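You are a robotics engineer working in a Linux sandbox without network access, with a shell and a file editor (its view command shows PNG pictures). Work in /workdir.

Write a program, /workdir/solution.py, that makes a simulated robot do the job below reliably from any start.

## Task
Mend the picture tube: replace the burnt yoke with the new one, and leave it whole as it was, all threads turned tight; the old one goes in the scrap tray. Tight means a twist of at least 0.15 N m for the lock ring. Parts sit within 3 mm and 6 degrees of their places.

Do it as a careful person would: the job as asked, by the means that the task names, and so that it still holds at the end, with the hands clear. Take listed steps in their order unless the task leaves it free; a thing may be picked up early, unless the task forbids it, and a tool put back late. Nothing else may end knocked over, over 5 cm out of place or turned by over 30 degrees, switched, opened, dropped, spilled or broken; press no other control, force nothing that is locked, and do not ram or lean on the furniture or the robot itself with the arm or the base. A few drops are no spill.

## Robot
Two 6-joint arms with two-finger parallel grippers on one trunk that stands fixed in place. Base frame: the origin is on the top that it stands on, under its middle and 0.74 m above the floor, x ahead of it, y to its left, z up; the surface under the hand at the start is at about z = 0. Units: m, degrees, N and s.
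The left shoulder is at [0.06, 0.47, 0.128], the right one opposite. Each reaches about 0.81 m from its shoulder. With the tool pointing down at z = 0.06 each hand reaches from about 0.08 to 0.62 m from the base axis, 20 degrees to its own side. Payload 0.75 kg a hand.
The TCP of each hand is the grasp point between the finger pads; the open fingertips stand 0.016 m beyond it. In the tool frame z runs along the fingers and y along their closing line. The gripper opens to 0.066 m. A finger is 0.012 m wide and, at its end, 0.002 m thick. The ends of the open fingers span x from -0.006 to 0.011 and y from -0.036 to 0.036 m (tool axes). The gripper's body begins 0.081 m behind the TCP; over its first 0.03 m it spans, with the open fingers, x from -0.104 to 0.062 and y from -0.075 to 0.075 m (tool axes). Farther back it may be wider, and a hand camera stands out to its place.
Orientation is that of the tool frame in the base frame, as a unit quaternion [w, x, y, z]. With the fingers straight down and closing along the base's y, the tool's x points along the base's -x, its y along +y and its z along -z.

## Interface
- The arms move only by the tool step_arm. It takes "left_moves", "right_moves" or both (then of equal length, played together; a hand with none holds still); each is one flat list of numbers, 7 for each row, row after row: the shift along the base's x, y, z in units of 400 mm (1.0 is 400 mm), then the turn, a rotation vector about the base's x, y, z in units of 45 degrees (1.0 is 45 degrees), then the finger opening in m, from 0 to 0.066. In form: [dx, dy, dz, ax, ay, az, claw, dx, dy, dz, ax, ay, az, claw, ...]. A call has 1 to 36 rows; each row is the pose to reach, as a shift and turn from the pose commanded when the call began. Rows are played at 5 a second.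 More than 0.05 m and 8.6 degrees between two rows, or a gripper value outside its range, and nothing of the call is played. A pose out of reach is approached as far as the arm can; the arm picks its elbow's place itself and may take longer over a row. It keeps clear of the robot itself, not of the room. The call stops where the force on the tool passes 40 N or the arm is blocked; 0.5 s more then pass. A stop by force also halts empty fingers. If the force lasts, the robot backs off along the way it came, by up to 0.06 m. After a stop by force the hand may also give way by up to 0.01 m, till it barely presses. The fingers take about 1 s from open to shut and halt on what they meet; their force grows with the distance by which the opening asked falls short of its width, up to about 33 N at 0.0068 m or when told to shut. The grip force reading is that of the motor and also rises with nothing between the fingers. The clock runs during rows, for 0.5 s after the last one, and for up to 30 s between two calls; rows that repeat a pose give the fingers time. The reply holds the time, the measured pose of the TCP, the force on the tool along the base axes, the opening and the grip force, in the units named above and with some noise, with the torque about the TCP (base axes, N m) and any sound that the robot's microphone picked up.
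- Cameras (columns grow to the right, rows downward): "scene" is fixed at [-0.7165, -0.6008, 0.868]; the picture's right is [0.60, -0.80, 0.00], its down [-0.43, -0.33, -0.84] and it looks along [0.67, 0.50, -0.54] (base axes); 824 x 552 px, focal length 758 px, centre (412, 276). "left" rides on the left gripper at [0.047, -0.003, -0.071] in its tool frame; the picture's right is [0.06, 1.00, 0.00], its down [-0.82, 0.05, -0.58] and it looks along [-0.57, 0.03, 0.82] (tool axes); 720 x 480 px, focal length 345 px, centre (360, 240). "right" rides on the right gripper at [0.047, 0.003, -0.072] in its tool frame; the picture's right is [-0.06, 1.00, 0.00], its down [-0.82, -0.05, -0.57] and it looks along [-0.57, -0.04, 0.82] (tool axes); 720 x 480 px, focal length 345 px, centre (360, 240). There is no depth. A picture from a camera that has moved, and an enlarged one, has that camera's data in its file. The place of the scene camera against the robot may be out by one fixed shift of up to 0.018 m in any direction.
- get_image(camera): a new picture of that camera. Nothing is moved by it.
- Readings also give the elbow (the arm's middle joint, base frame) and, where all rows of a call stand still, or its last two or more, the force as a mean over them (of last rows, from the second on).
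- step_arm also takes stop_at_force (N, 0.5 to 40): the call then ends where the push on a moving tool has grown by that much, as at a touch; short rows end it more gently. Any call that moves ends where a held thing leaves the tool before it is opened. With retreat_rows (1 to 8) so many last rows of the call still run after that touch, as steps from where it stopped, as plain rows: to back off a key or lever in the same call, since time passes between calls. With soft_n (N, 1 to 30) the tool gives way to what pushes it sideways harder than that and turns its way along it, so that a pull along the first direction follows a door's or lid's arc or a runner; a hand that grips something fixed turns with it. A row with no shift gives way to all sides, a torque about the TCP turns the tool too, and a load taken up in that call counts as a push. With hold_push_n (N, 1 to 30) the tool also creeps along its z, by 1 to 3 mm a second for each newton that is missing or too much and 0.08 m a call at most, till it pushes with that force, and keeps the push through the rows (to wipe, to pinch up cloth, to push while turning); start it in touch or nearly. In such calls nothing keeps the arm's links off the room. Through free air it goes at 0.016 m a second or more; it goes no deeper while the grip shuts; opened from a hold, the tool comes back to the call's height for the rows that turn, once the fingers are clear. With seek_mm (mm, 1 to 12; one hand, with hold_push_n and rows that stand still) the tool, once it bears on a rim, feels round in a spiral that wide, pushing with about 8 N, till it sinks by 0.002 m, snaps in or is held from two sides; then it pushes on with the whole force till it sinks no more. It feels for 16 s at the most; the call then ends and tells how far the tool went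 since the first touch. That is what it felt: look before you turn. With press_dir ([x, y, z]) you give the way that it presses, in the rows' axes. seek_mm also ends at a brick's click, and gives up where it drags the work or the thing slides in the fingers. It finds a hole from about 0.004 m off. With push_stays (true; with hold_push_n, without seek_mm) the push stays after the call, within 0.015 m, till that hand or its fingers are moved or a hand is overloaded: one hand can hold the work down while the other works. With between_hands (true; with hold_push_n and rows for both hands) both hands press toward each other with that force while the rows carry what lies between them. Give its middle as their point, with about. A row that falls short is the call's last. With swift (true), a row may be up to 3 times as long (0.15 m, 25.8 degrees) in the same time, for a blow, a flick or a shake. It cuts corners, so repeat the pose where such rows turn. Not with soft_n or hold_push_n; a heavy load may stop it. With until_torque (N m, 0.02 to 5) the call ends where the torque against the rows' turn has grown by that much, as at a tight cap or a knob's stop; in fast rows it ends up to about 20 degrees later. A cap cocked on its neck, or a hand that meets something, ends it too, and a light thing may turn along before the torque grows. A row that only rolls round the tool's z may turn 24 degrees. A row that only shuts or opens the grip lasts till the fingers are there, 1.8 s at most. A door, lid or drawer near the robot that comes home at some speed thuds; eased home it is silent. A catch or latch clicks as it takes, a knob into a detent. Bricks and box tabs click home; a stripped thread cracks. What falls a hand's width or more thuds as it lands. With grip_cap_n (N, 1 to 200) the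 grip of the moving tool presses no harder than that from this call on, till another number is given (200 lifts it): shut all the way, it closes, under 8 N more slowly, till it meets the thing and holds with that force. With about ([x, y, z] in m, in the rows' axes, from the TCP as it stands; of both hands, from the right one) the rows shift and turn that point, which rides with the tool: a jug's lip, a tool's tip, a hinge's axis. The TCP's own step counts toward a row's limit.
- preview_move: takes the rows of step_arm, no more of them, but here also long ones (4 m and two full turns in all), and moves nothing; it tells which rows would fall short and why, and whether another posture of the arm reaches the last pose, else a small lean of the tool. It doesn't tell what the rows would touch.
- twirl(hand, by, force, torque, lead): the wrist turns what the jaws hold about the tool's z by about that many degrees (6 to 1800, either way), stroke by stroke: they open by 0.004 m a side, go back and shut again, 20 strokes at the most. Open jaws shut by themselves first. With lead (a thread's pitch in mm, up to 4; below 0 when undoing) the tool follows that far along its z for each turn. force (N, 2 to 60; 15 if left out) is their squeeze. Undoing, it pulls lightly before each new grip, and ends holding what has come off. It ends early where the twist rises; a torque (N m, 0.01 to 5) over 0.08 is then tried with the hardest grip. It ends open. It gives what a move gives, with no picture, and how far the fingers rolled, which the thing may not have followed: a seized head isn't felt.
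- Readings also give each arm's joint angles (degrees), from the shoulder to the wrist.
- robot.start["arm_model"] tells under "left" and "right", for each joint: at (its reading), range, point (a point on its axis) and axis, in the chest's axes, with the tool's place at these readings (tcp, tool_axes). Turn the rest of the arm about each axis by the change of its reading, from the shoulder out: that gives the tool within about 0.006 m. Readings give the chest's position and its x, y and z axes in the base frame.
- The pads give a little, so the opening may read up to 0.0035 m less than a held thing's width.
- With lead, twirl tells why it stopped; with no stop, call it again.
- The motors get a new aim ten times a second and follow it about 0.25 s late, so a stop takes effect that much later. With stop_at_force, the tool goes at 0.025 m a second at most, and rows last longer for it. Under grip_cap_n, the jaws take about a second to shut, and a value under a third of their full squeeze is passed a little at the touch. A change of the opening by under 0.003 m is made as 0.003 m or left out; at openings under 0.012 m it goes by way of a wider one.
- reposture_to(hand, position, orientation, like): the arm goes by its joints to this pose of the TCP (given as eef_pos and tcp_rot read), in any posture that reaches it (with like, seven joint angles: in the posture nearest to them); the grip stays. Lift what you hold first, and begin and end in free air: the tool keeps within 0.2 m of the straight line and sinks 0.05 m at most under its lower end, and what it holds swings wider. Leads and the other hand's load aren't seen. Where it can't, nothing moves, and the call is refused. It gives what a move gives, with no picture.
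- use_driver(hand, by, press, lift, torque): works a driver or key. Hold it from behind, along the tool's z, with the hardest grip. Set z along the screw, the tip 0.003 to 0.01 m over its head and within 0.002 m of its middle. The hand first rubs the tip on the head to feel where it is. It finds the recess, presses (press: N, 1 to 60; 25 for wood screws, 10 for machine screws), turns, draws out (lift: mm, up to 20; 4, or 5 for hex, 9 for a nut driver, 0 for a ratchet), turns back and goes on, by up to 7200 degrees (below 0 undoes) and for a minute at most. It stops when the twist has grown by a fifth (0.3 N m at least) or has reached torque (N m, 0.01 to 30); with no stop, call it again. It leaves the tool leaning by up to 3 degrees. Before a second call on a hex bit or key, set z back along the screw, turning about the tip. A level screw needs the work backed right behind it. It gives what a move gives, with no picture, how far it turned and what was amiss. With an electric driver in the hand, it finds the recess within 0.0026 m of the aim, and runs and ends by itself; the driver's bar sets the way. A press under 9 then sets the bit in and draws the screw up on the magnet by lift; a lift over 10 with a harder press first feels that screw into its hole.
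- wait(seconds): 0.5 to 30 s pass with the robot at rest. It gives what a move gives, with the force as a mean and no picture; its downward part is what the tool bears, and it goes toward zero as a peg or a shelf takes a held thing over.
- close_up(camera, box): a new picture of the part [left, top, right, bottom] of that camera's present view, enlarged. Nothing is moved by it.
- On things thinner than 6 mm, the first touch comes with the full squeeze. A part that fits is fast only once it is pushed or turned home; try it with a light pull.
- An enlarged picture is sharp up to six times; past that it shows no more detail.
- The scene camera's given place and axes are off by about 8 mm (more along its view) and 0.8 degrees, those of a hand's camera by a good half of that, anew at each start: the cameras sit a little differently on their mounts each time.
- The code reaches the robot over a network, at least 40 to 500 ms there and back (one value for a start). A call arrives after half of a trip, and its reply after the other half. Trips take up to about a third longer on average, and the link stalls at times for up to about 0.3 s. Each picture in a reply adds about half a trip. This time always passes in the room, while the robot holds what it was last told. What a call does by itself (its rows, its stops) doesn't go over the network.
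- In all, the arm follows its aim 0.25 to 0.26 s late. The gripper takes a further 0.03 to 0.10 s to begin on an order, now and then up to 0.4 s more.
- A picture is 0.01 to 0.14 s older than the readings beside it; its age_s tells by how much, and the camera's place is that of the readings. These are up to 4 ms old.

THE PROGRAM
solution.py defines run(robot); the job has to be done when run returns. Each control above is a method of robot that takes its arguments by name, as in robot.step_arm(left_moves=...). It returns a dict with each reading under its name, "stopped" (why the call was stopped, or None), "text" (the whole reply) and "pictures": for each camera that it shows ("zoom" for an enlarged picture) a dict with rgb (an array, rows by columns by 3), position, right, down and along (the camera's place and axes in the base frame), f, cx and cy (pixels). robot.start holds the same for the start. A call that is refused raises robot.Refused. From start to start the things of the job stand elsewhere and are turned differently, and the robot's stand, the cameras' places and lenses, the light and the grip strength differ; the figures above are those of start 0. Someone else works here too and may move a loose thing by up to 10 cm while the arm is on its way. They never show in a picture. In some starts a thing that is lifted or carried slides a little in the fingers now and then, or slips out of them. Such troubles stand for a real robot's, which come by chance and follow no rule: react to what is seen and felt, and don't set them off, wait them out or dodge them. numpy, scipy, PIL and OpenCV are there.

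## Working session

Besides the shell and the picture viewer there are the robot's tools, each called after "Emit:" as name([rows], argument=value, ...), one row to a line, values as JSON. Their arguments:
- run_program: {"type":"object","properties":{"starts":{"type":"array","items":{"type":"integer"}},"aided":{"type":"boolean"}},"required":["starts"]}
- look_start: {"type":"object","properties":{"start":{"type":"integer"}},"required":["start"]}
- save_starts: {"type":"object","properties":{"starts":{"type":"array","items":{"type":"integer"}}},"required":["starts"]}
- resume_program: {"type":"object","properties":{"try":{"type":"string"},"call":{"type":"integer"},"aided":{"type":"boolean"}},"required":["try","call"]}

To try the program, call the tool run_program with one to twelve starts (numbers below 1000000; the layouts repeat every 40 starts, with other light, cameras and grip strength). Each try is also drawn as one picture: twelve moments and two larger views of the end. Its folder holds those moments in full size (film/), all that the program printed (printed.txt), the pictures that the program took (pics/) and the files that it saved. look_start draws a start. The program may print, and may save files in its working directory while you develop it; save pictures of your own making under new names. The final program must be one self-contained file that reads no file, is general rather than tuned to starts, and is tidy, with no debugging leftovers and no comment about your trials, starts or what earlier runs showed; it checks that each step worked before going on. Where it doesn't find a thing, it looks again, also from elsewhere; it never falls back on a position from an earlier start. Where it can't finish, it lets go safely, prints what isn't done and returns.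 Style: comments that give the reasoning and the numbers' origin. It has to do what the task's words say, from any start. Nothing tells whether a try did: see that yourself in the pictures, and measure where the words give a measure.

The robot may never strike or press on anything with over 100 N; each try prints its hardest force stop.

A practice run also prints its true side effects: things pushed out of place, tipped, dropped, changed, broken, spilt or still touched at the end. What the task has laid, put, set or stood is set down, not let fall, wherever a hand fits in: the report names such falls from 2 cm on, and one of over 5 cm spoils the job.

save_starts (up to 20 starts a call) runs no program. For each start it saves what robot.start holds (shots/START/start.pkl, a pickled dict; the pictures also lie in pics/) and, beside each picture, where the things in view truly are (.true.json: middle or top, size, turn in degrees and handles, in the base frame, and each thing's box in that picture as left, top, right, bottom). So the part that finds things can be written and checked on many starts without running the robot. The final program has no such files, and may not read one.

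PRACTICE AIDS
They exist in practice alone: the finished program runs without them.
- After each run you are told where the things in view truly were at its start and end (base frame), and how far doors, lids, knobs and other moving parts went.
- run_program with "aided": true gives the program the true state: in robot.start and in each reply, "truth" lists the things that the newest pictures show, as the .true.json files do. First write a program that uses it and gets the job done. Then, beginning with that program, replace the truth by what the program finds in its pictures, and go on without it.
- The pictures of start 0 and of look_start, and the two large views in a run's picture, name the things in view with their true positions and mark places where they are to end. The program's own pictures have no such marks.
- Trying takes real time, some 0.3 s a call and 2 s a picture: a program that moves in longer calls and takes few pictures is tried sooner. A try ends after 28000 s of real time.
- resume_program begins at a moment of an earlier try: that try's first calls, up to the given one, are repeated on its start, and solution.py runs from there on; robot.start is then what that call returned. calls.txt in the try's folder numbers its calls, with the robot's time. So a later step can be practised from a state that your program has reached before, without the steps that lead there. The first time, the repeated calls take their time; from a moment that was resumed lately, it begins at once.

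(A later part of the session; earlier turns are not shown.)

```bash
cd /workdir; python3 -c "
import json,pickle
for i in range(40):
    T={}
    for c in ['scene','left','right']:
        for t in json.load(open(f'shots/{i}/pics/000_{c}.true.json'))['things']:
            T.setdefault(t['name'],t)
    s=pickle.load(open(f'shots/{i}/start.pkl','rb'))
    def f(n):
        if n not in T: return 'None'
        t=T[n]; return str(t.get('centre',t.get('top')))+' '+str(t['yaw'])
    print(i,'NY',f('new yoke'),'BY',f('burnt yoke'),'scrap',f('scrap'),'leaf',f('leaflet'),'cam',[round(float(x),2) for x in s['pictures']['scene']['position']], round(s['pictures']['scene']['f']), 'R',s['right_eef_pos'],'L',s['left_eef_pos'])
    print('     ', [(n,t.get('centre'),t['yaw']) for n,t in T.items() if n not in ('new yoke','burnt yoke','scrap','leaflet')])
"

```

```text
0 NY [0.143, -0.3, 0.022] 108.0 BY [0.17, -0.1, 0.107] -90.0 scrap [0.09, 0.23, 0.004] -90.0 leaf [0.423, -0.032, 0.133] -105.0 cam [-0.72, -0.6, 0.87] 758 R [0.2964, -0.2962, 0.3498] L [0.3003, 0.47, 0.3478]
      [('red magnet ring', [0.17, -0.1, 0.133], -90.0), ('green magnet ring', [0.17, -0.1, 0.141], -90.0), ('blue magnet ring', [0.17, -0.1, 0.149], -90.0), ('lock ring', [0.17, -0.1, 0.159], -90.0), ('neck board', [0.17, -0.1, 0.186], -90.0), ('green peg', [0.37, 0.24, 0.008], -169.0), ('wire reel', [0.585, 0.42, 0.015], -86.0)]
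1 NY [0.046, -0.125, 0.022] 114.0 BY [0.17, -0.1, 0.107] -90.0 scrap [0.09, 0.23, 0.004] -90.0 leaf [0.468, -0.013, 0.133] -97.0 cam [-0.05, 0.4, 1.05] 679 R [0.3046, -0.1822, 0.3492] L [0.3004, 0.4701, 0.3452]
      [('red magnet ring', [0.17, -0.1, 0.133], -90.0), ('green magnet ring', [0.17, -0.1, 0.141], -90.0), ('blue magnet ring', [0.17, -0.1, 0.149], -90.0), ('lock ring', [0.17, -0.1, 0.159], -90.0), ('neck board', [0.17, -0.1, 0.186], -90.0), ('green peg', [0.37, 0.24, 0.008], -169.0), ('wire reel', [0.585, 0.42, 0.015], -86.0)]
2 NY [0.2, -0.24, 0.022] 168.0 BY [0.17, -0.1, 0.107] -90.0 scrap [0.09, 0.23, 0.004] -90.0 leaf [0.382, -0.206, 0.133] -85.0 cam [-0.23, 0.05, 1.14] 758 R [0.2752, -0.2232, 0.3492] L [0.3008, 0.4706, 0.3444]
      [('red magnet ring', [0.17, -0.1, 0.133], -90.0), ('green magnet ring', [0.17, -0.1, 0.141], -90.0), ('blue magnet ring', [0.17, -0.1, 0.149], -90.0), ('lock ring', [0.17, -0.1, 0.159], -90.0), ('neck board', [0.17, -0.1, 0.186], -90.0), ('green peg', [0.37, 0.24, 0.008], -169.0), ('wire reel', [0.585, 0.42, 0.015], -86.0)]
3 NY [0.159, -0.234, 0.022] -56.0 BY [0.17, -0.1, 0.107] -90.0 scrap [0.09, 0.23, 0.004] -90.0 leaf [0.419, -0.2, 0.133] -95.0 cam [-0.39, 0.69, 0.75] 710 R [0.2837, -0.3073, 0.35] L [0.3005, 0.4697, 0.3465]
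      [('red magnet ring', [0.17, -0.1, 0.133], -90.0), ('green magnet ring', [0.17, -0.1, 0.141], -90.0), ('blue magnet ring', [0.17, -0.1, 0.149], -90.0), ('lock ring', [0.17, -0.1, 0.159], -90.0), ('neck board', [0.17, -0.1, 0.186], -90.0), ('green peg', [0.37, 0.24, 0.008], -169.0), ('wire reel', [0.585, 0.42, 0.015], -86.0)]
4 NY [0.145, -0.262, 0.022] 113.0 BY [0.17, -0.1, 0.107] -90.0 scrap [0.09, 0.23, 0.004] -90.0 leaf [0.438, -0.148, 0.133] -110.0 cam [0.07, 0.41, 1.04] 660 R [0.291, -0.301, 0.3714] L [0.3005, 0.4698, 0.3262]
      [('red magnet ring', [0.17, -0.1, 0.133], -90.0), ('green magnet ring', [0.17, -0.1, 0.141], -90.0), ('blue magnet ring', [0.17, -0.1, 0.149], -90.0), ('lock ring', [0.17, -0.1, 0.159], -90.0), ('neck board', [0.17, -0.1, 0.186], -90.0), ('green peg', [0.37, 0.24, 0.008], -169.0), ('wire reel', [0.585, 0.42, 0.015], -86.0)]
5 NY [0.132, -0.274, 0.022] 35.0 BY [0.17, -0.1, 0.107] -90.0 scrap [0.09, 0.23, 0.004] -90.0 leaf [0.412, -0.183, 0.133] -81.0 cam [-0.9, 0.9, 1.33] 758 R [0.2649, -0.3237, 0.3502] L [0.3008, 0.4704, 0.3464]
      [('red magnet ring', [0.17, -0.1, 0.133], -90.0), ('green magnet ring', [0.17, -0.1, 0.141], -90.0), ('blue magnet ring', [0.17, -0.1, 0.149], -90.0), ('lock ring', [0.17, -0.1, 0.159], -90.0), ('neck board', [0.17, -0.1, 0.186], -90.0), ('green peg', [0.37, 0.24, 0.008], -169.0), ('wire reel', [0.585, 0.42, 0.015], -86.0)]
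6 NY [0.138, -0.267, 0.022] -99.0 BY [0.17, -0.1, 0.107] -90.0 scrap [0.09, 0.23, 0.004] -90.0 leaf [0.384, -0.158, 0.133] -95.0 cam [-0.4, -0.08, 1.39] 758 R [0.3078, -0.2841, 0.3498] L [0.3009, 0.4704, 0.3255]
      [('red magnet ring', [0.17, -0.1, 0.133], -90.0), ('green magnet ring', [0.17, -0.1, 0.141], -90.0), ('blue magnet ring', [0.17, -0.1, 0.149], -90.0), ('lock ring', [0.17, -0.1, 0.159], -90.0), ('neck board', [0.17, -0.1, 0.186], -90.0), ('green peg', [0.37, 0.24, 0.008], -169.0), ('wire reel', [0.585, 0.42, 0.015], -86.0), ('scrap tray', [0.09, 0.23, 0.015], -90.0)]
7 NY [0.18, -0.288, 0.022] -119.0 BY [0.17, -0.1, 0.107] -90.0 scrap [0.09, 0.23, 0.004] -90.0 leaf [0.459, -0.164, 0.133] -108.0 cam [-0.11, 0.25, 1.06] 553 R [0.2858, -0.306, 0.3496] L [0.301, 0.4701, 0.3461]
      [('red magnet ring', [0.17, -0.1, 0.133], -90.0), ('green magnet ring', [0.17, -0.1, 0.141], -90.0), ('blue magnet ring', [0.17, -0.1, 0.149], -90.0), ('lock ring', [0.17, -0.1, 0.159], -90.0), ('neck board', [0.17, -0.1, 0.186], -90.0), ('green peg', [0.37, 0.24, 0.008], -169.0), ('wire reel', [0.585, 0.42, 0.015], -86.0)]
8 NY [0.175, -0.284, 0.022] -18.0 BY [0.17, -0.1, 0.107] -90.0 scrap [0.09, 0.23, 0.004] -90.0 leaf [0.415, -0.037, 0.133] -86.0 cam [-0.35, 0.91, 1.04] 758 R [0.2937, -0.2975, 0.3497] L [0.3007, 0.4703, 0.3456]
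      [('red magnet ring', [0.17, -0.1, 0.133], -90.0), ('green magnet ring', [0.17, -0.1, 0.141], -90.0), ('blue magnet ring', [0.17, -0.1, 0.149], -90.0), ('lock ring', [0.17, -0.1, 0.159], -90.0), ('neck board', [0.17, -0.1, 0.186], -90.0), ('green peg', [0.37, 0.24, 0.008], -169.0), ('wire reel', [0.585, 0.42, 0.015], -86.0)]
9 NY [0.087, -0.249, 0.022] 49.0 BY [0.17, -0.1, 0.107] -90.0 scrap None leaf [0.416, -0.16, 0.133] -79.0 cam [-0.24, -0.08, 1.11] 662 R [0.2979, -0.2943, 0.3498] L [0.3006, 0.4702, 0.3463]
      [('red magnet ring', [0.17, -0.1, 0.133], -90.0), ('green magnet ring', [0.17, -0.1, 0.141], -90.0), ('blue magnet ring', [0.17, -0.1, 0.149], -90.0), ('lock ring', [0.17, -0.1, 0.159], -90.0), ('neck board', [0.17, -0.1, 0.186], -90.0), ('green peg', [0.37, 0.24, 0.008], -169.0), ('wire reel', [0.585, 0.42, 0.015], -86.0)]
10 NY [0.155, -0.236, 0.022] -69.0 BY [0.17, -0.1, 0.107] -90.0 scrap [0.09, 0.23, 0.004] -90.0 leaf [0.393, -0.196, 0.133] -101.0 cam [-0.1, 0.37, 1.08] 660 R [0.2983, -0.2941, 0.3496] L [0.3008, 0.4705, 0.3473]
      [('red magnet ring', [0.17, -0.1, 0.133], -90.0), ('green magnet ring', [0.17, -0.1, 0.141], -90.0), ('blue magnet ring', [0.17, -0.1, 0.149], -90.0), ('lock ring', [0.17, -0.1, 0.159], -90.0), ('neck board', [0.17, -0.1, 0.186], -90.0), ('green peg', [0.37, 0.24, 0.008], -169.0), ('wire reel', [0.585, 0.42, 0.015], -86.0)]
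11 NY [0.149, -0.305, 0.022] 13.0 BY [0.17, -0.1, 0.107] -90.0 scrap [0.09, 0.23, 0.004] -90.0 leaf [0.479, -0.196, 0.133] -87.0 cam [-0.17, -0.02, 1.16] 755 R [0.2938, -0.2984, 0.3506] L [0.3009, 0.47, 0.3473]
      [('red magnet ring', [0.17, -0.1, 0.133], -90.0), ('green magnet ring', [0.17, -0.1, 0.141], -90.0), ('blue magnet ring', [0.17, -0.1, 0.149], -90.0), ('lock ring', [0.17, -0.1, 0.159], -90.0), ('neck board', [0.17, -0.1, 0.186], -90.0), ('green peg', [0.37, 0.24, 0.008], -169.0), ('wire reel', [0.585, 0.42, 0.015], -86.0)]
12 NY [0.032, -0.265, 0.022] -19.0 BY [0.17, -0.1, 0.107] -90.0 scrap [0.09, 0.23, 0.004] -90.0 leaf [0.437, -0.051, 0.133] -71.0 cam [-0.69, 0.68, 1.04] 758 R [0.2837, -0.3076, 0.3499] L [0.3005, 0.47, 0.3458]
      [('red magnet ring', [0.17, -0.1, 0.133], -90.0), ('green magnet ring', [0.17, -0.1, 0.141], -90.0), ('blue magnet ring', [0.17, -0.1, 0.149], -90.0), ('lock ring', [0.17, -0.1, 0.159], -90.0), ('neck board', [0.17, -0.1, 0.186], -90.0), ('green peg', [0.37, 0.24, 0.008], -169.0), ('wire reel', [0.585, 0.42, 0.015], -86.0)]
13 NY [0.121, -0.246, 0.022] -111.0 BY [0.17, -0.1, 0.107] -90.0 scrap [0.09, 0.23, 0.004] -90.0 leaf [0.418, -0.121, 0.133] -74.0 cam [-0.98, 1.03, 1.08] 758 R [0.2758, -0.2218, 0.35] L [0.301, 0.4704, 0.3449]
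      [('red magnet ring', [0.17, -0.1, 0.133], -90.0), ('green magnet ring', [0.17, -0.1, 0.141], -90.0), ('blue magnet ring', [0.17, -0.1, 0.149], -90.0), ('lock ring', [0.17, -0.1, 0.159], -90.0), ('neck board', [0.17, -0.1, 0.186], -90.0), ('green peg', [0.37, 0.24, 0.008], -169.0), ('wire reel', [0.585, 0.42, 0.015], -86.0)]
14 NY [0.2, -0.257, 0.022] -2.0 BY [0.17, -0.1, 0.107] -90.0 scrap [0.09, 0.23, 0.004] -90.0 leaf [0.465, -0.133, 0.133] -73.0 cam [-0.17, -0.03, 1.13] 747 R [0.2706, -0.229, 0.3502] L [0.3007, 0.4703, 0.347]
      [('red magnet ring', [0.17, -0.1, 0.133], -90.0), ('green magnet ring', [0.17, -0.1, 0.141], -90.0), ('blue magnet ring', [0.17, -0.1, 0.149], -90.0), ('lock ring', [0.17, -0.1, 0.159], -90.0), ('neck board', [0.17, -0.1, 0.186], -90.0), ('green peg', [0.37, 0.24, 0.008], -169.0), ('wire reel', [0.585, 0.42, 0.015], -86.0)]
15 NY [0.227, 0.232, 0.022] -47.0 BY [0.13, 0.0, 0.107] 90.0 scrap [0.21, -0.33, 0.004] 90.0 leaf None cam [0.64, 0.67, 0.67] 677 R [0.3001, -0.4697, 0.3259] L [0.3005, 0.47, 0.3261]
      [('red magnet ring', [0.13, 0.0, 0.133], 90.0), ('green magnet ring', [0.13, 0.0, 0.141], 90.0), ('blue magnet ring', [0.13, 0.0, 0.149], 90.0), ('lock ring', [0.13, 0.0, 0.159], 90.0), ('neck board', [0.13, 0.0, 0.186], 90.0), ('scrap tray', [0.21, -0.33, 0.015], 90.0)]
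16 NY [0.127, -0.343, 0.022] 41.0 BY [0.17, -0.1, 0.107] -90.0 scrap [0.09, 0.23, 0.004] -90.0 leaf [0.394, -0.062, 0.133] -101.0 cam [-0.1, 0.28, 1.1] 616 R [0.2736, -0.3707, 0.3505] L [0.3004, 0.4697, 0.326]
      [('red magnet ring', [0.17, -0.1, 0.133], -90.0), ('green magnet ring', [0.17, -0.1, 0.141], -90.0), ('blue magnet ring', [0.17, -0.1, 0.149], -90.0), ('lock ring', [0.17, -0.1, 0.159], -90.0), ('neck board', [0.17, -0.1, 0.186], -90.0), ('green peg', [0.37, 0.24, 0.008], -169.0), ('wire reel', [0.585, 0.42, 0.015], -86.0)]
17 NY [0.103, -0.281, 0.022] 82.0 BY [0.17, -0.1, 0.107] -90.0 scrap [0.09, 0.23, 0.004] -90.0 leaf [0.358, -0.093, 0.133] -91.0 cam [-0.2, 0.07, 1.09] 738 R [0.285, -0.3066, 0.3507] L [0.3011, 0.47, 0.3464]
      [('red magnet ring', [0.17, -0.1, 0.133], -90.0), ('green magnet ring', [0.17, -0.1, 0.141], -90.0), ('blue magnet ring', [0.17, -0.1, 0.149], -90.0), ('lock ring', [0.17, -0.1, 0.159], -90.0), ('neck board', [0.17, -0.1, 0.186], -90.0), ('green peg', [0.37, 0.24, 0.008], -169.0), ('wire reel', [0.585, 0.42, 0.015], -86.0)]
18 NY [0.179, -0.297, 0.022] 109.0 BY [0.17, -0.1, 0.107] -90.0 scrap [0.09, 0.23, 0.004] -90.0 leaf [0.374, -0.105, 0.133] -85.0 cam [-0.26, 0.55, 0.92] 696 R [0.2969, -0.2954, 0.35] L [0.301, 0.4703, 0.3455]
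      [('red magnet ring', [0.17, -0.1, 0.133], -90.0), ('green magnet ring', [0.17, -0.1, 0.141], -90.0), ('blue magnet ring', [0.17, -0.1, 0.149], -90.0), ('lock ring', [0.17, -0.1, 0.159], -90.0), ('neck board', [0.17, -0.1, 0.186], -90.0), ('green peg', [0.37, 0.24, 0.008], -169.0), ('wire reel', [0.585, 0.42, 0.015], -86.0)]
19 NY [0.067, -0.261, 0.022] -46.0 BY [0.17, -0.1, 0.107] -90.0 scrap [0.09, 0.23, 0.004] -90.0 leaf [0.42, -0.08, 0.133] -88.0 cam [-0.24, 0.52, 0.95] 680 R [0.2521, -0.335, 0.3508] L [0.3009, 0.4698, 0.3263]
      [('red magnet ring', [0.17, -0.1, 0.133], -90.0), ('green magnet ring', [0.17, -0.1, 0.141], -90.0), ('blue magnet ring', [0.17, -0.1, 0.149], -90.0), ('lock ring', [0.17, -0.1, 0.159], -90.0), ('neck board', [0.17, -0.1, 0.186], -90.0), ('green peg', [0.37, 0.24, 0.008], -169.0), ('wire reel', [0.585, 0.42, 0.015], -86.0)]
20 NY [0.094, -0.318, 0.022] -43.0 BY [0.17, -0.1, 0.107] -90.0 scrap [0.09, 0.23, 0.004] -90.0 leaf None cam [-0.14, 0.19, 1.09] 601 R [0.2786, -0.361, 0.3756] L [0.3002, 0.4698, 0.326]
      [('red magnet ring', [0.17, -0.1, 0.133], -90.0), ('green magnet ring', [0.17, -0.1, 0.141], -90.0), ('blue magnet ring', [0.17, -0.1, 0.149], -90.0), ('lock ring', [0.17, -0.1, 0.159], -90.0), ('neck board', [0.17, -0.1, 0.186], -90.0), ('green peg', [0.37, 0.24, 0.008], -169.0), ('wire reel', [0.585, 0.42, 0.015], -86.0)]
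21 NY [0.098, -0.244, 0.022] -7.0 BY [0.17, -0.1, 0.107] -90.0 scrap [0.09, 0.23, 0.004] -90.0 leaf [0.465, -0.157, 0.133] -109.0 cam [-0.01, 0.38, 1.07] 623 R [0.3122, -0.2794, 0.3503] L [0.3008, 0.4705, 0.3469]
      [('red magnet ring', [0.17, -0.1, 0.133], -90.0), ('green magnet ring', [0.17, -0.1, 0.141], -90.0), ('blue magnet ring', [0.17, -0.1, 0.149], -90.0), ('lock ring', [0.17, -0.1, 0.159], -90.0), ('neck board', [0.17, -0.1, 0.186], -90.0), ('green peg', [0.37, 0.24, 0.008], -169.0), ('wire reel', [0.585, 0.42, 0.015], -86.0)]
22 NY [0.273, 0.251, 0.022] -129.0 BY [0.13, 0.0, 0.107] 90.0 scrap [0.21, -0.33, 0.004] 90.0 leaf None cam [0.64, -0.08, 1.44] 758 R [0.3006, -0.4696, 0.3454] L [0.2715, 0.1038, 0.3482]
      [('red magnet ring', [0.13, 0.0, 0.133], 90.0), ('green magnet ring', [0.13, 0.0, 0.141], 90.0), ('blue magnet ring', [0.13, 0.0, 0.149], 90.0), ('lock ring', [0.13, 0.0, 0.159], 90.0), ('neck board', [0.13, 0.0, 0.186], 90.0), ('scrap tray', [0.21, -0.33, 0.015], 90.0)]
23 NY [0.15, -0.331, 0.022] 93.0 BY [0.17, -0.1, 0.107] -90.0 scrap [0.09, 0.23, 0.004] -90.0 leaf [0.463, -0.183, 0.133] -88.0 cam [-0.43, 0.92, 1.03] 758 R [0.2752, -0.3158, 0.3507] L [0.3003, 0.4696, 0.3257]
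      [('red magnet ring', [0.17, -0.1, 0.133], -90.0), ('green magnet ring', [0.17, -0.1, 0.141], -90.0), ('blue magnet ring', [0.17, -0.1, 0.149], -90.0), ('lock ring', [0.17, -0.1, 0.159], -90.0), ('neck board', [0.17, -0.1, 0.186], -90.0), ('green peg', [0.37, 0.24, 0.008], -169.0), ('wire reel', [0.585, 0.42, 0.015], -86.0)]
24 NY [0.202, -0.231, 0.022] 28.0 BY [0.17, -0.1, 0.107] -90.0 scrap [0.09, 0.23, 0.004] -90.0 leaf [0.425, -0.147, 0.133] -102.0 cam [-0.47, -0.29, 0.8] 758 R [0.2908, -0.203, 0.3497] L [0.3004, 0.4701, 0.3462]
      [('red magnet ring', [0.17, -0.1, 0.133], -90.0), ('green magnet ring', [0.17, -0.1, 0.141], -90.0), ('blue magnet ring', [0.17, -0.1, 0.149], -90.0), ('lock ring', [0.17, -0.1, 0.159], -90.0), ('neck board', [0.17, -0.1, 0.186], -90.0), ('green peg', [0.37, 0.24, 0.008], -169.0), ('wire reel', [0.585, 0.42, 0.015], -86.0)]
25 NY [0.096, -0.308, 0.022] -161.0 BY [0.17, -0.1, 0.107] -90.0 scrap [0.09, 0.23, 0.004] -90.0 leaf [0.508, -0.184, 0.133] -79.0 cam [-0.14, -0.14, 1.15] 740 R [0.2761, -0.3147, 0.3507] L [0.3007, 0.4701, 0.3469]
      [('red magnet ring', [0.17, -0.1, 0.133], -90.0), ('green magnet ring', [0.17, -0.1, 0.141], -90.0), ('blue magnet ring', [0.17, -0.1, 0.149], -90.0), ('neck board', [0.17, -0.1, 0.186], -90.0), ('green peg', [0.37, 0.24, 0.008], -169.0), ('wire reel', [0.585, 0.42, 0.015], -86.0)]
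26 NY [0.113, -0.296, 0.022] -80.0 BY [0.17, -0.1, 0.107] -90.0 scrap [0.09, 0.23, 0.004] -90.0 leaf [0.396, -0.131, 0.133] -96.0 cam [-0.32, -0.01, 1.42] 758 R [0.2964, -0.2958, 0.3496] L [0.301, 0.4698, 0.3467]
      [('red magnet ring', [0.17, -0.1, 0.133], -90.0), ('green magnet ring', [0.17, -0.1, 0.141], -90.0), ('blue magnet ring', [0.17, -0.1, 0.149], -90.0), ('lock ring', [0.17, -0.1, 0.159], -90.0), ('neck board', [0.17, -0.1, 0.186], -90.0), ('green peg', [0.37, 0.24, 0.008], -169.0), ('wire reel', [0.585, 0.42, 0.015], -86.0)]
27 NY [0.121, -0.24, 0.022] 14.0 BY [0.17, -0.1, 0.107] -90.0 scrap [0.09, 0.23, 0.004] -90.0 leaf [0.46, -0.155, 0.133] -77.0 cam [-0.39, -0.02, 1.43] 758 R [0.2935, -0.2988, 0.3501] L [0.3009, 0.4702, 0.3459]
      [('red magnet ring', [0.17, -0.1, 0.133], -90.0), ('green magnet ring', [0.17, -0.1, 0.141], -90.0), ('blue magnet ring', [0.17, -0.1, 0.149], -90.0), ('lock ring', [0.17, -0.1, 0.159], -90.0), ('neck board', [0.17, -0.1, 0.186], -90.0), ('green peg', [0.37, 0.24, 0.008], -169.0), ('wire reel', [0.585, 0.42, 0.015], -86.0)]
28 NY [0.048, -0.306, 0.022] 58.0 BY [0.17, -0.1, 0.107] -90.0 scrap [0.09, 0.23, 0.004] -90.0 leaf [0.425, -0.024, 0.133] -88.0 cam [-0.13, 0.01, 1.13] 576 R [0.2767, -0.3142, 0.3504] L [0.3003, 0.47, 0.3468]
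      [('red magnet ring', [0.17, -0.1, 0.133], -90.0), ('blue magnet ring', [0.17, -0.1, 0.149], -90.0), ('neck board', [0.17, -0.1, 0.186], -90.0), ('green peg', [0.37, 0.24, 0.008], -169.0), ('wire reel', [0.585, 0.42, 0.015], -86.0)]
29 NY [0.126, -0.282, 0.022] -80.0 BY [0.17, -0.1, 0.107] -90.0 scrap [0.09, 0.23, 0.004] -90.0 leaf [0.434, -0.152, 0.133] -82.0 cam [-0.19, 0.06, 1.13] 733 R [0.2562, -0.331, 0.35] L [0.3013, 0.4697, 0.3466]
      [('red magnet ring', [0.17, -0.1, 0.133], -90.0), ('green magnet ring', [0.17, -0.1, 0.141], -90.0), ('blue magnet ring', [0.17, -0.1, 0.149], -90.0), ('lock ring', [0.17, -0.1, 0.159], -90.0), ('neck board', [0.17, -0.1, 0.186], -90.0), ('green peg', [0.37, 0.24, 0.008], -169.0), ('wire reel', [0.585, 0.42, 0.015], -86.0)]
30 NY [0.028, -0.234, 0.022] 62.0 BY [0.17, -0.1, 0.107] -90.0 scrap [0.09, 0.23, 0.004] -90.0 leaf [0.437, -0.109, 0.133] -92.0 cam [-0.35, 0.02, 1.43] 758 R [0.3093, -0.2819, 0.35] L [0.3011, 0.4698, 0.3471]
      [('red magnet ring', [0.17, -0.1, 0.133], -90.0), ('green magnet ring', [0.17, -0.1, 0.141], -90.0), ('blue magnet ring', [0.17, -0.1, 0.149], -90.0), ('lock ring', [0.17, -0.1, 0.159], -90.0), ('neck board', [0.17, -0.1, 0.186], -90.0), ('green peg', [0.37, 0.24, 0.008], -169.0), ('wire reel', [0.585, 0.42, 0.015], -86.0)]
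31 NY [0.162, -0.332, 0.022] 12.0 BY [0.17, -0.1, 0.107] -90.0 scrap [0.09, 0.23, 0.004] -90.0 leaf [0.459, -0.119, 0.133] -88.0 cam [-0.32, -0.01, 1.42] 758 R [0.2862, -0.3049, 0.3495] L [0.3006, 0.4697, 0.3455]
      [('red magnet ring', [0.17, -0.1, 0.133], -90.0), ('green magnet ring', [0.17, -0.1, 0.141], -90.0), ('blue magnet ring', [0.17, -0.1, 0.149], -90.0), ('lock ring', [0.17, -0.1, 0.159], -90.0), ('neck board', [0.17, -0.1, 0.186], -90.0), ('green peg', [0.37, 0.24, 0.008], -169.0), ('wire reel', [0.585, 0.42, 0.015], -86.0)]
32 NY [0.113, -0.251, 0.022] 54.0 BY [0.17, -0.1, 0.107] -90.0 scrap [0.09, 0.23, 0.004] -90.0 leaf [0.48, -0.09, 0.133] -90.0 cam [-0.37, 0.0, 1.39] 758 R [0.3149, -0.2758, 0.3493] L [0.3009, 0.4699, 0.3457]
      [('red magnet ring', [0.17, -0.1, 0.133], -90.0), ('green magnet ring', [0.17, -0.1, 0.141], -90.0), ('blue magnet ring', [0.17, -0.1, 0.149], -90.0), ('lock ring', [0.17, -0.1, 0.159], -90.0), ('neck board', [0.17, -0.1, 0.186], -90.0), ('green peg', [0.37, 0.24, 0.008], -169.0), ('wire reel', [0.585, 0.42, 0.015], -86.0)]
33 NY [0.085, -0.328, 0.022] 164.0 BY [0.17, -0.1, 0.107] -90.0 scrap [0.09, 0.23, 0.004] -90.0 leaf [0.431, -0.06, 0.133] -73.0 cam [-0.24, -0.04, 1.11] 682 R [0.2565, -0.3313, 0.3497] L [0.3009, 0.4696, 0.3468]
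      [('red magnet ring', [0.17, -0.1, 0.133], -90.0), ('green magnet ring', [0.17, -0.1, 0.141], -90.0), ('blue magnet ring', [0.17, -0.1, 0.149], -90.0), ('lock ring', [0.17, -0.1, 0.159], -90.0), ('neck board', [0.17, -0.1, 0.186], -90.0), ('green peg', [0.37, 0.24, 0.008], -169.0), ('wire reel', [0.585, 0.42, 0.015], -86.0)]
34 NY [0.179, -0.286, 0.022] 61.0 BY [0.17, -0.1, 0.107] -90.0 scrap [0.09, 0.23, 0.004] -90.0 leaf [0.42, -0.017, 0.133] -99.0 cam [-0.63, -0.69, 0.89] 758 R [0.2743, -0.3167, 0.3501] L [0.3007, 0.4697, 0.3468]
      [('red magnet ring', [0.17, -0.1, 0.133], -90.0), ('green magnet ring', [0.17, -0.1, 0.141], -90.0), ('blue magnet ring', [0.17, -0.1, 0.149], -90.0), ('lock ring', [0.17, -0.1, 0.159], -90.0), ('neck board', [0.17, -0.1, 0.186], -90.0), ('green peg', [0.37, 0.24, 0.008], -169.0), ('wire reel', [0.585, 0.42, 0.015], -86.0)]
35 NY [0.117, -0.27, 0.022] 119.0 BY [0.17, -0.1, 0.107] -90.0 scrap [0.09, 0.23, 0.004] -90.0 leaf [0.437, -0.135, 0.133] -69.0 cam [-0.55, 0.36, 0.8] 709 R [0.296, -0.2953, 0.3498] L [0.3007, 0.4697, 0.3447]
      [('red magnet ring', [0.17, -0.1, 0.133], -90.0), ('green magnet ring', [0.17, -0.1, 0.141], -90.0), ('blue magnet ring', [0.17, -0.1, 0.149], -90.0), ('lock ring', [0.17, -0.1, 0.159], -90.0), ('neck board', [0.17, -0.1, 0.186], -90.0), ('green peg', [0.37, 0.24, 0.008], -169.0), ('wire reel', [0.585, 0.42, 0.015], -86.0)]
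36 NY [0.257, 0.324, 0.022] 144.0 BY [0.13, 0.0, 0.107] 90.0 scrap [0.21, -0.33, 0.004] 90.0 leaf None cam [0.64, -0.82, 1.17] 758 R [0.3006, -0.4701, 0.3465] L [0.2643, 0.1212, 0.349]
      [('red magnet ring', [0.13, 0.0, 0.133], 90.0), ('green magnet ring', [0.13, 0.0, 0.141], 90.0), ('blue magnet ring', [0.13, 0.0, 0.149], 90.0), ('lock ring', [0.13, 0.0, 0.159], 90.0), ('neck board', [0.13, 0.0, 0.186], 90.0), ('scrap tray', [0.21, -0.33, 0.015], 90.0)]
37 NY [0.056, -0.272, 0.022] 162.0 BY [0.17, -0.1, 0.107] -90.0 scrap [0.09, 0.23, 0.004] -90.0 leaf [0.453, -0.078, 0.133] -81.0 cam [-0.18, 0.06, 1.1] 703 R [0.2979, -0.347, 0.3498] L [0.3005, 0.4698, 0.3466]
      [('red magnet ring', [0.17, -0.1, 0.133], -90.0), ('green magnet ring', [0.17, -0.1, 0.141], -90.0), ('blue magnet ring', [0.17, -0.1, 0.149], -90.0), ('lock ring', [0.17, -0.1, 0.159], -90.0), ('neck board', [0.17, -0.1, 0.186], -90.0), ('green peg', [0.37, 0.24, 0.008], -169.0), ('wire reel', [0.585, 0.42, 0.015], -86.0)]
38 NY [0.089, -0.264, 0.022] 99.0 BY [0.17, -0.1, 0.107] -90.0 scrap [0.09, 0.23, 0.004] -90.0 leaf [0.393, -0.077, 0.133] -73.0 cam [-0.62, 0.72, 1.03] 758 R [0.2831, -0.3082, 0.3503] L [0.3009, 0.4699, 0.3455]
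      [('red magnet ring', [0.17, -0.1, 0.133], -90.0), ('green magnet ring', [0.17, -0.1, 0.141], -90.0), ('blue magnet ring', [0.17, -0.1, 0.149], -90.0), ('lock ring', [0.17, -0.1, 0.159], -90.0), ('neck board', [0.17, -0.1, 0.186], -90.0), ('green peg', [0.37, 0.24, 0.008], -169.0), ('wire reel', [0.585, 0.42, 0.015], -86.0)]
39 NY [0.035, -0.219, 0.022] 120.0 BY [0.17, -0.1, 0.107] -90.0 scrap [0.09, 0.23, 0.004] -90.0 leaf [0.498, -0.115, 0.133] -82.0 cam [-0.4, 0.12, 1.43] 758 R [0.2749, -0.3159, 0.3504] L [0.3004, 0.4703, 0.3467]
      [('red magnet ring', [0.17, -0.1, 0.133], -90.0), ('green magnet ring', [0.17, -0.1, 0.141], -90.0), ('blue magnet ring', [0.17, -0.1, 0.149], -90.0), ('lock ring', [0.17, -0.1, 0.159], -90.0), ('neck board', [0.17, -0.1, 0.186], -90.0), ('green peg', [0.37, 0.24, 0.008], -169.0), ('wire reel', [0.585, 0.42, 0.015], -86.0)]
```

```bash
cd /workdir; mkdir -p my; python3 -c "
from PIL import Image
import pickle
for k in range(4):
    W=Image.new('RGB',(618*3,414*4))
    for j in range(10):
        i=k*10+j
        s=pickle.load(open(f'shots/{i}/start.pkl','rb'))
        W.paste(Image.fromarray(s['pictures']['scene']['rgb']).resize((618,414)),((j%3)*618,(j//3)*414))
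    W.save(f'my/sheet{k}.png')
"

```

```text
(no output)
```

View /workdir/my/sheet1.png

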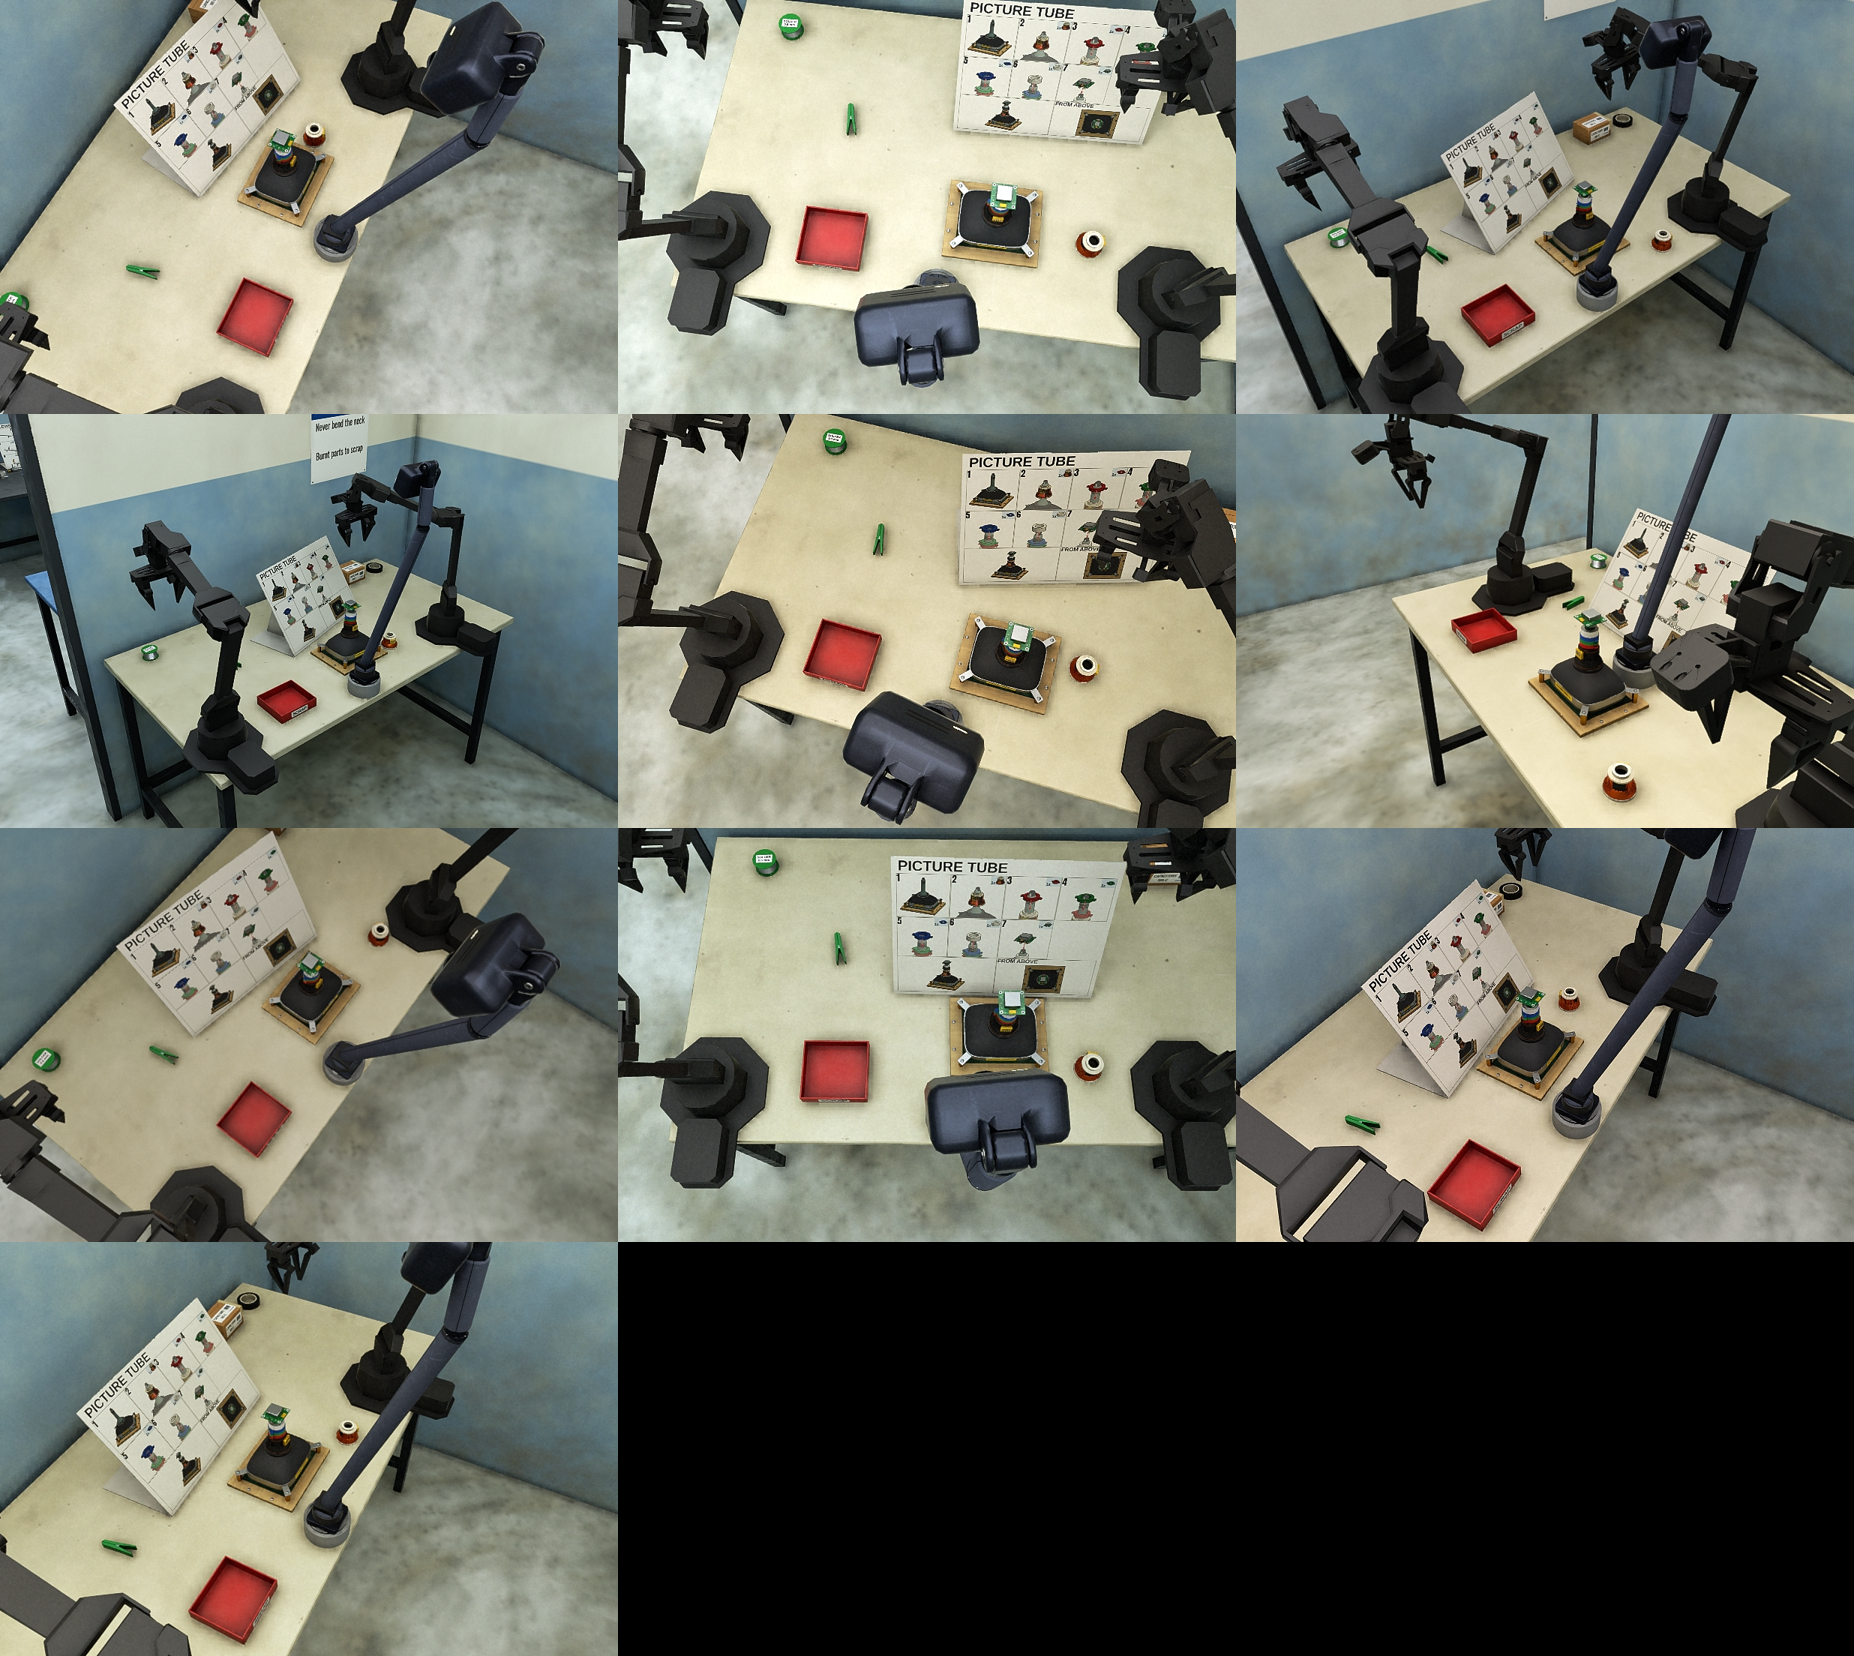

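Emit:
look_start(start=15)

```text
t: 0.0
left_eef_pos: [0.3005, 0.47, 0.3261]
left_tcp_rot: [-0.004, -0.001, 1.0, 0.001]
left_force: [0.0, -0.1, 0.0]
left_torque: [-0.01, 0.03, 0.01]
left_gripper_width: 0.0661
left_grip_force: 0.0
left_joint angles: [0.1, -19.3, 0.0, 90.8, -0.1, 108.9, 0.1]
left_elbow: [0.0172, 0.4699, 0.431]
right_eef_pos: [0.3001, -0.4697, 0.3259]
right_tcp_rot: [-0.003, -0.002, 1.0, -0.001]
right_force: [-0.4, -0.1, -0.3]
right_torque: [-0.05, -0.02, 0.0]
right_gripper_width: 0.0661
right_grip_force: 0.2
right_joint angles: [0.1, -19.3, 0.0, 90.9, -0.1, 108.9, -0.2]
right_elbow: [0.0169, -0.47, 0.431]
chest position: [0.0001, -0.0001, 0.1279]
chest axes: [[1.0, 0.0, 0.0], [0.0, 1.0, 0.0], [0.0, 0.0, 1.0]]
pictures: runs/004_start15/pics/000_scene.png, runs/004_start15/pics/000_right.png, runs/004_start15/pics/000_left.png
```

View /workdir/runs/004_start15/pics/000_scene.png

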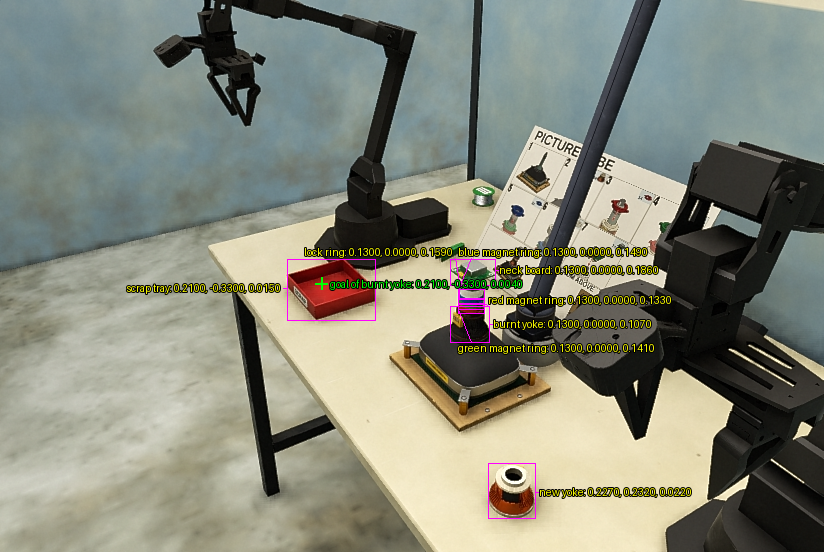

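```bash
cd /workdir; python3 -c "
from PIL import Image
import pickle
W=Image.new('RGB',(824*2,552*2))
for j,i in enumerate([22,36,24,34]):
    s=pickle.load(open(f'shots/{i}/start.pkl','rb'))
    W.paste(Image.fromarray(s['pictures']['scene']['rgb']),((j%2)*824,(j//2)*552))
W.save('my/a.png')
"

```

```text
(no output)
```

View /workdir/my/a.png

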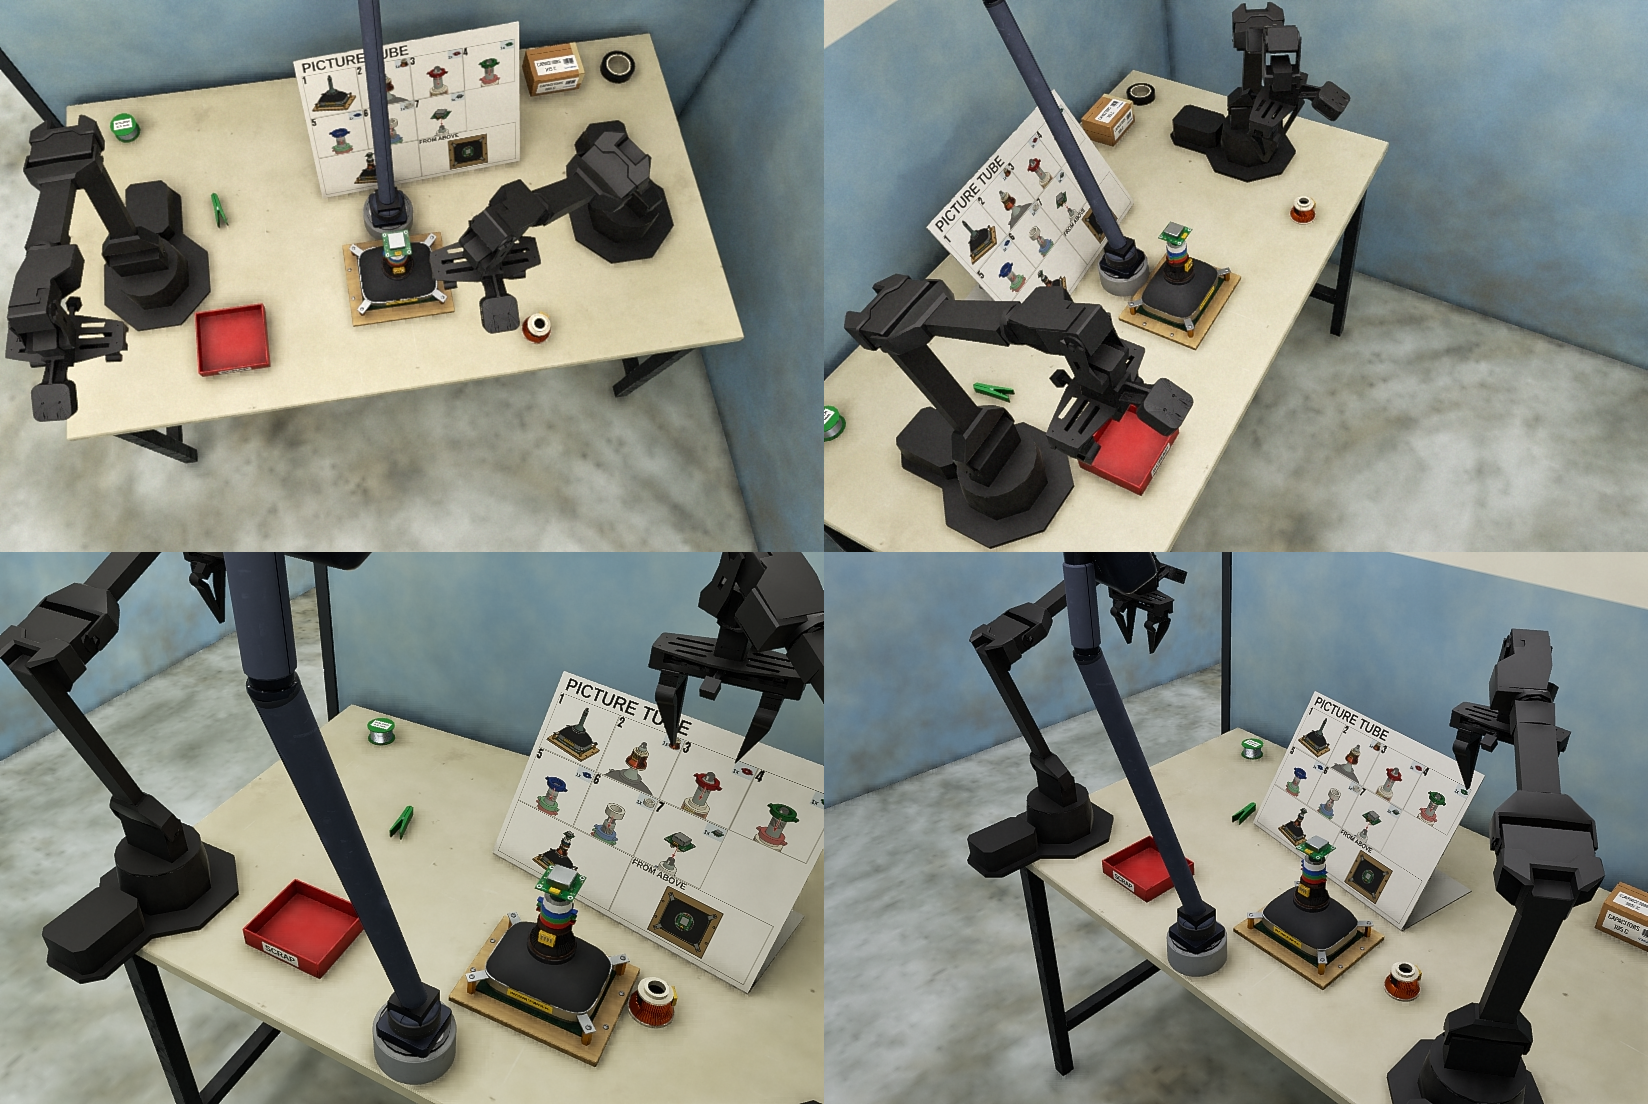

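```bash
cd /workdir; cat > solution.py <<'EOF'
import numpy as np
def run(robot):
    print([m for m in dir(robot) if not m.startswith('_')])
    for box in ([500,110,824,327],[490,220,700,360],[620,200,824,340],[600,290,760,400],[500,300,640,420],[520,305,610,365],[515,345,605,410],[610,415,700,485],[440,340,660,520]):
        r=robot.close_up(camera='scene',box=box)
        print(r.keys(), {k:(v if k!='rgb' else v.shape) for k,v in r['pictures']['zoom'].items()}, r['text'])
EOF
```

```text
(no output)
```

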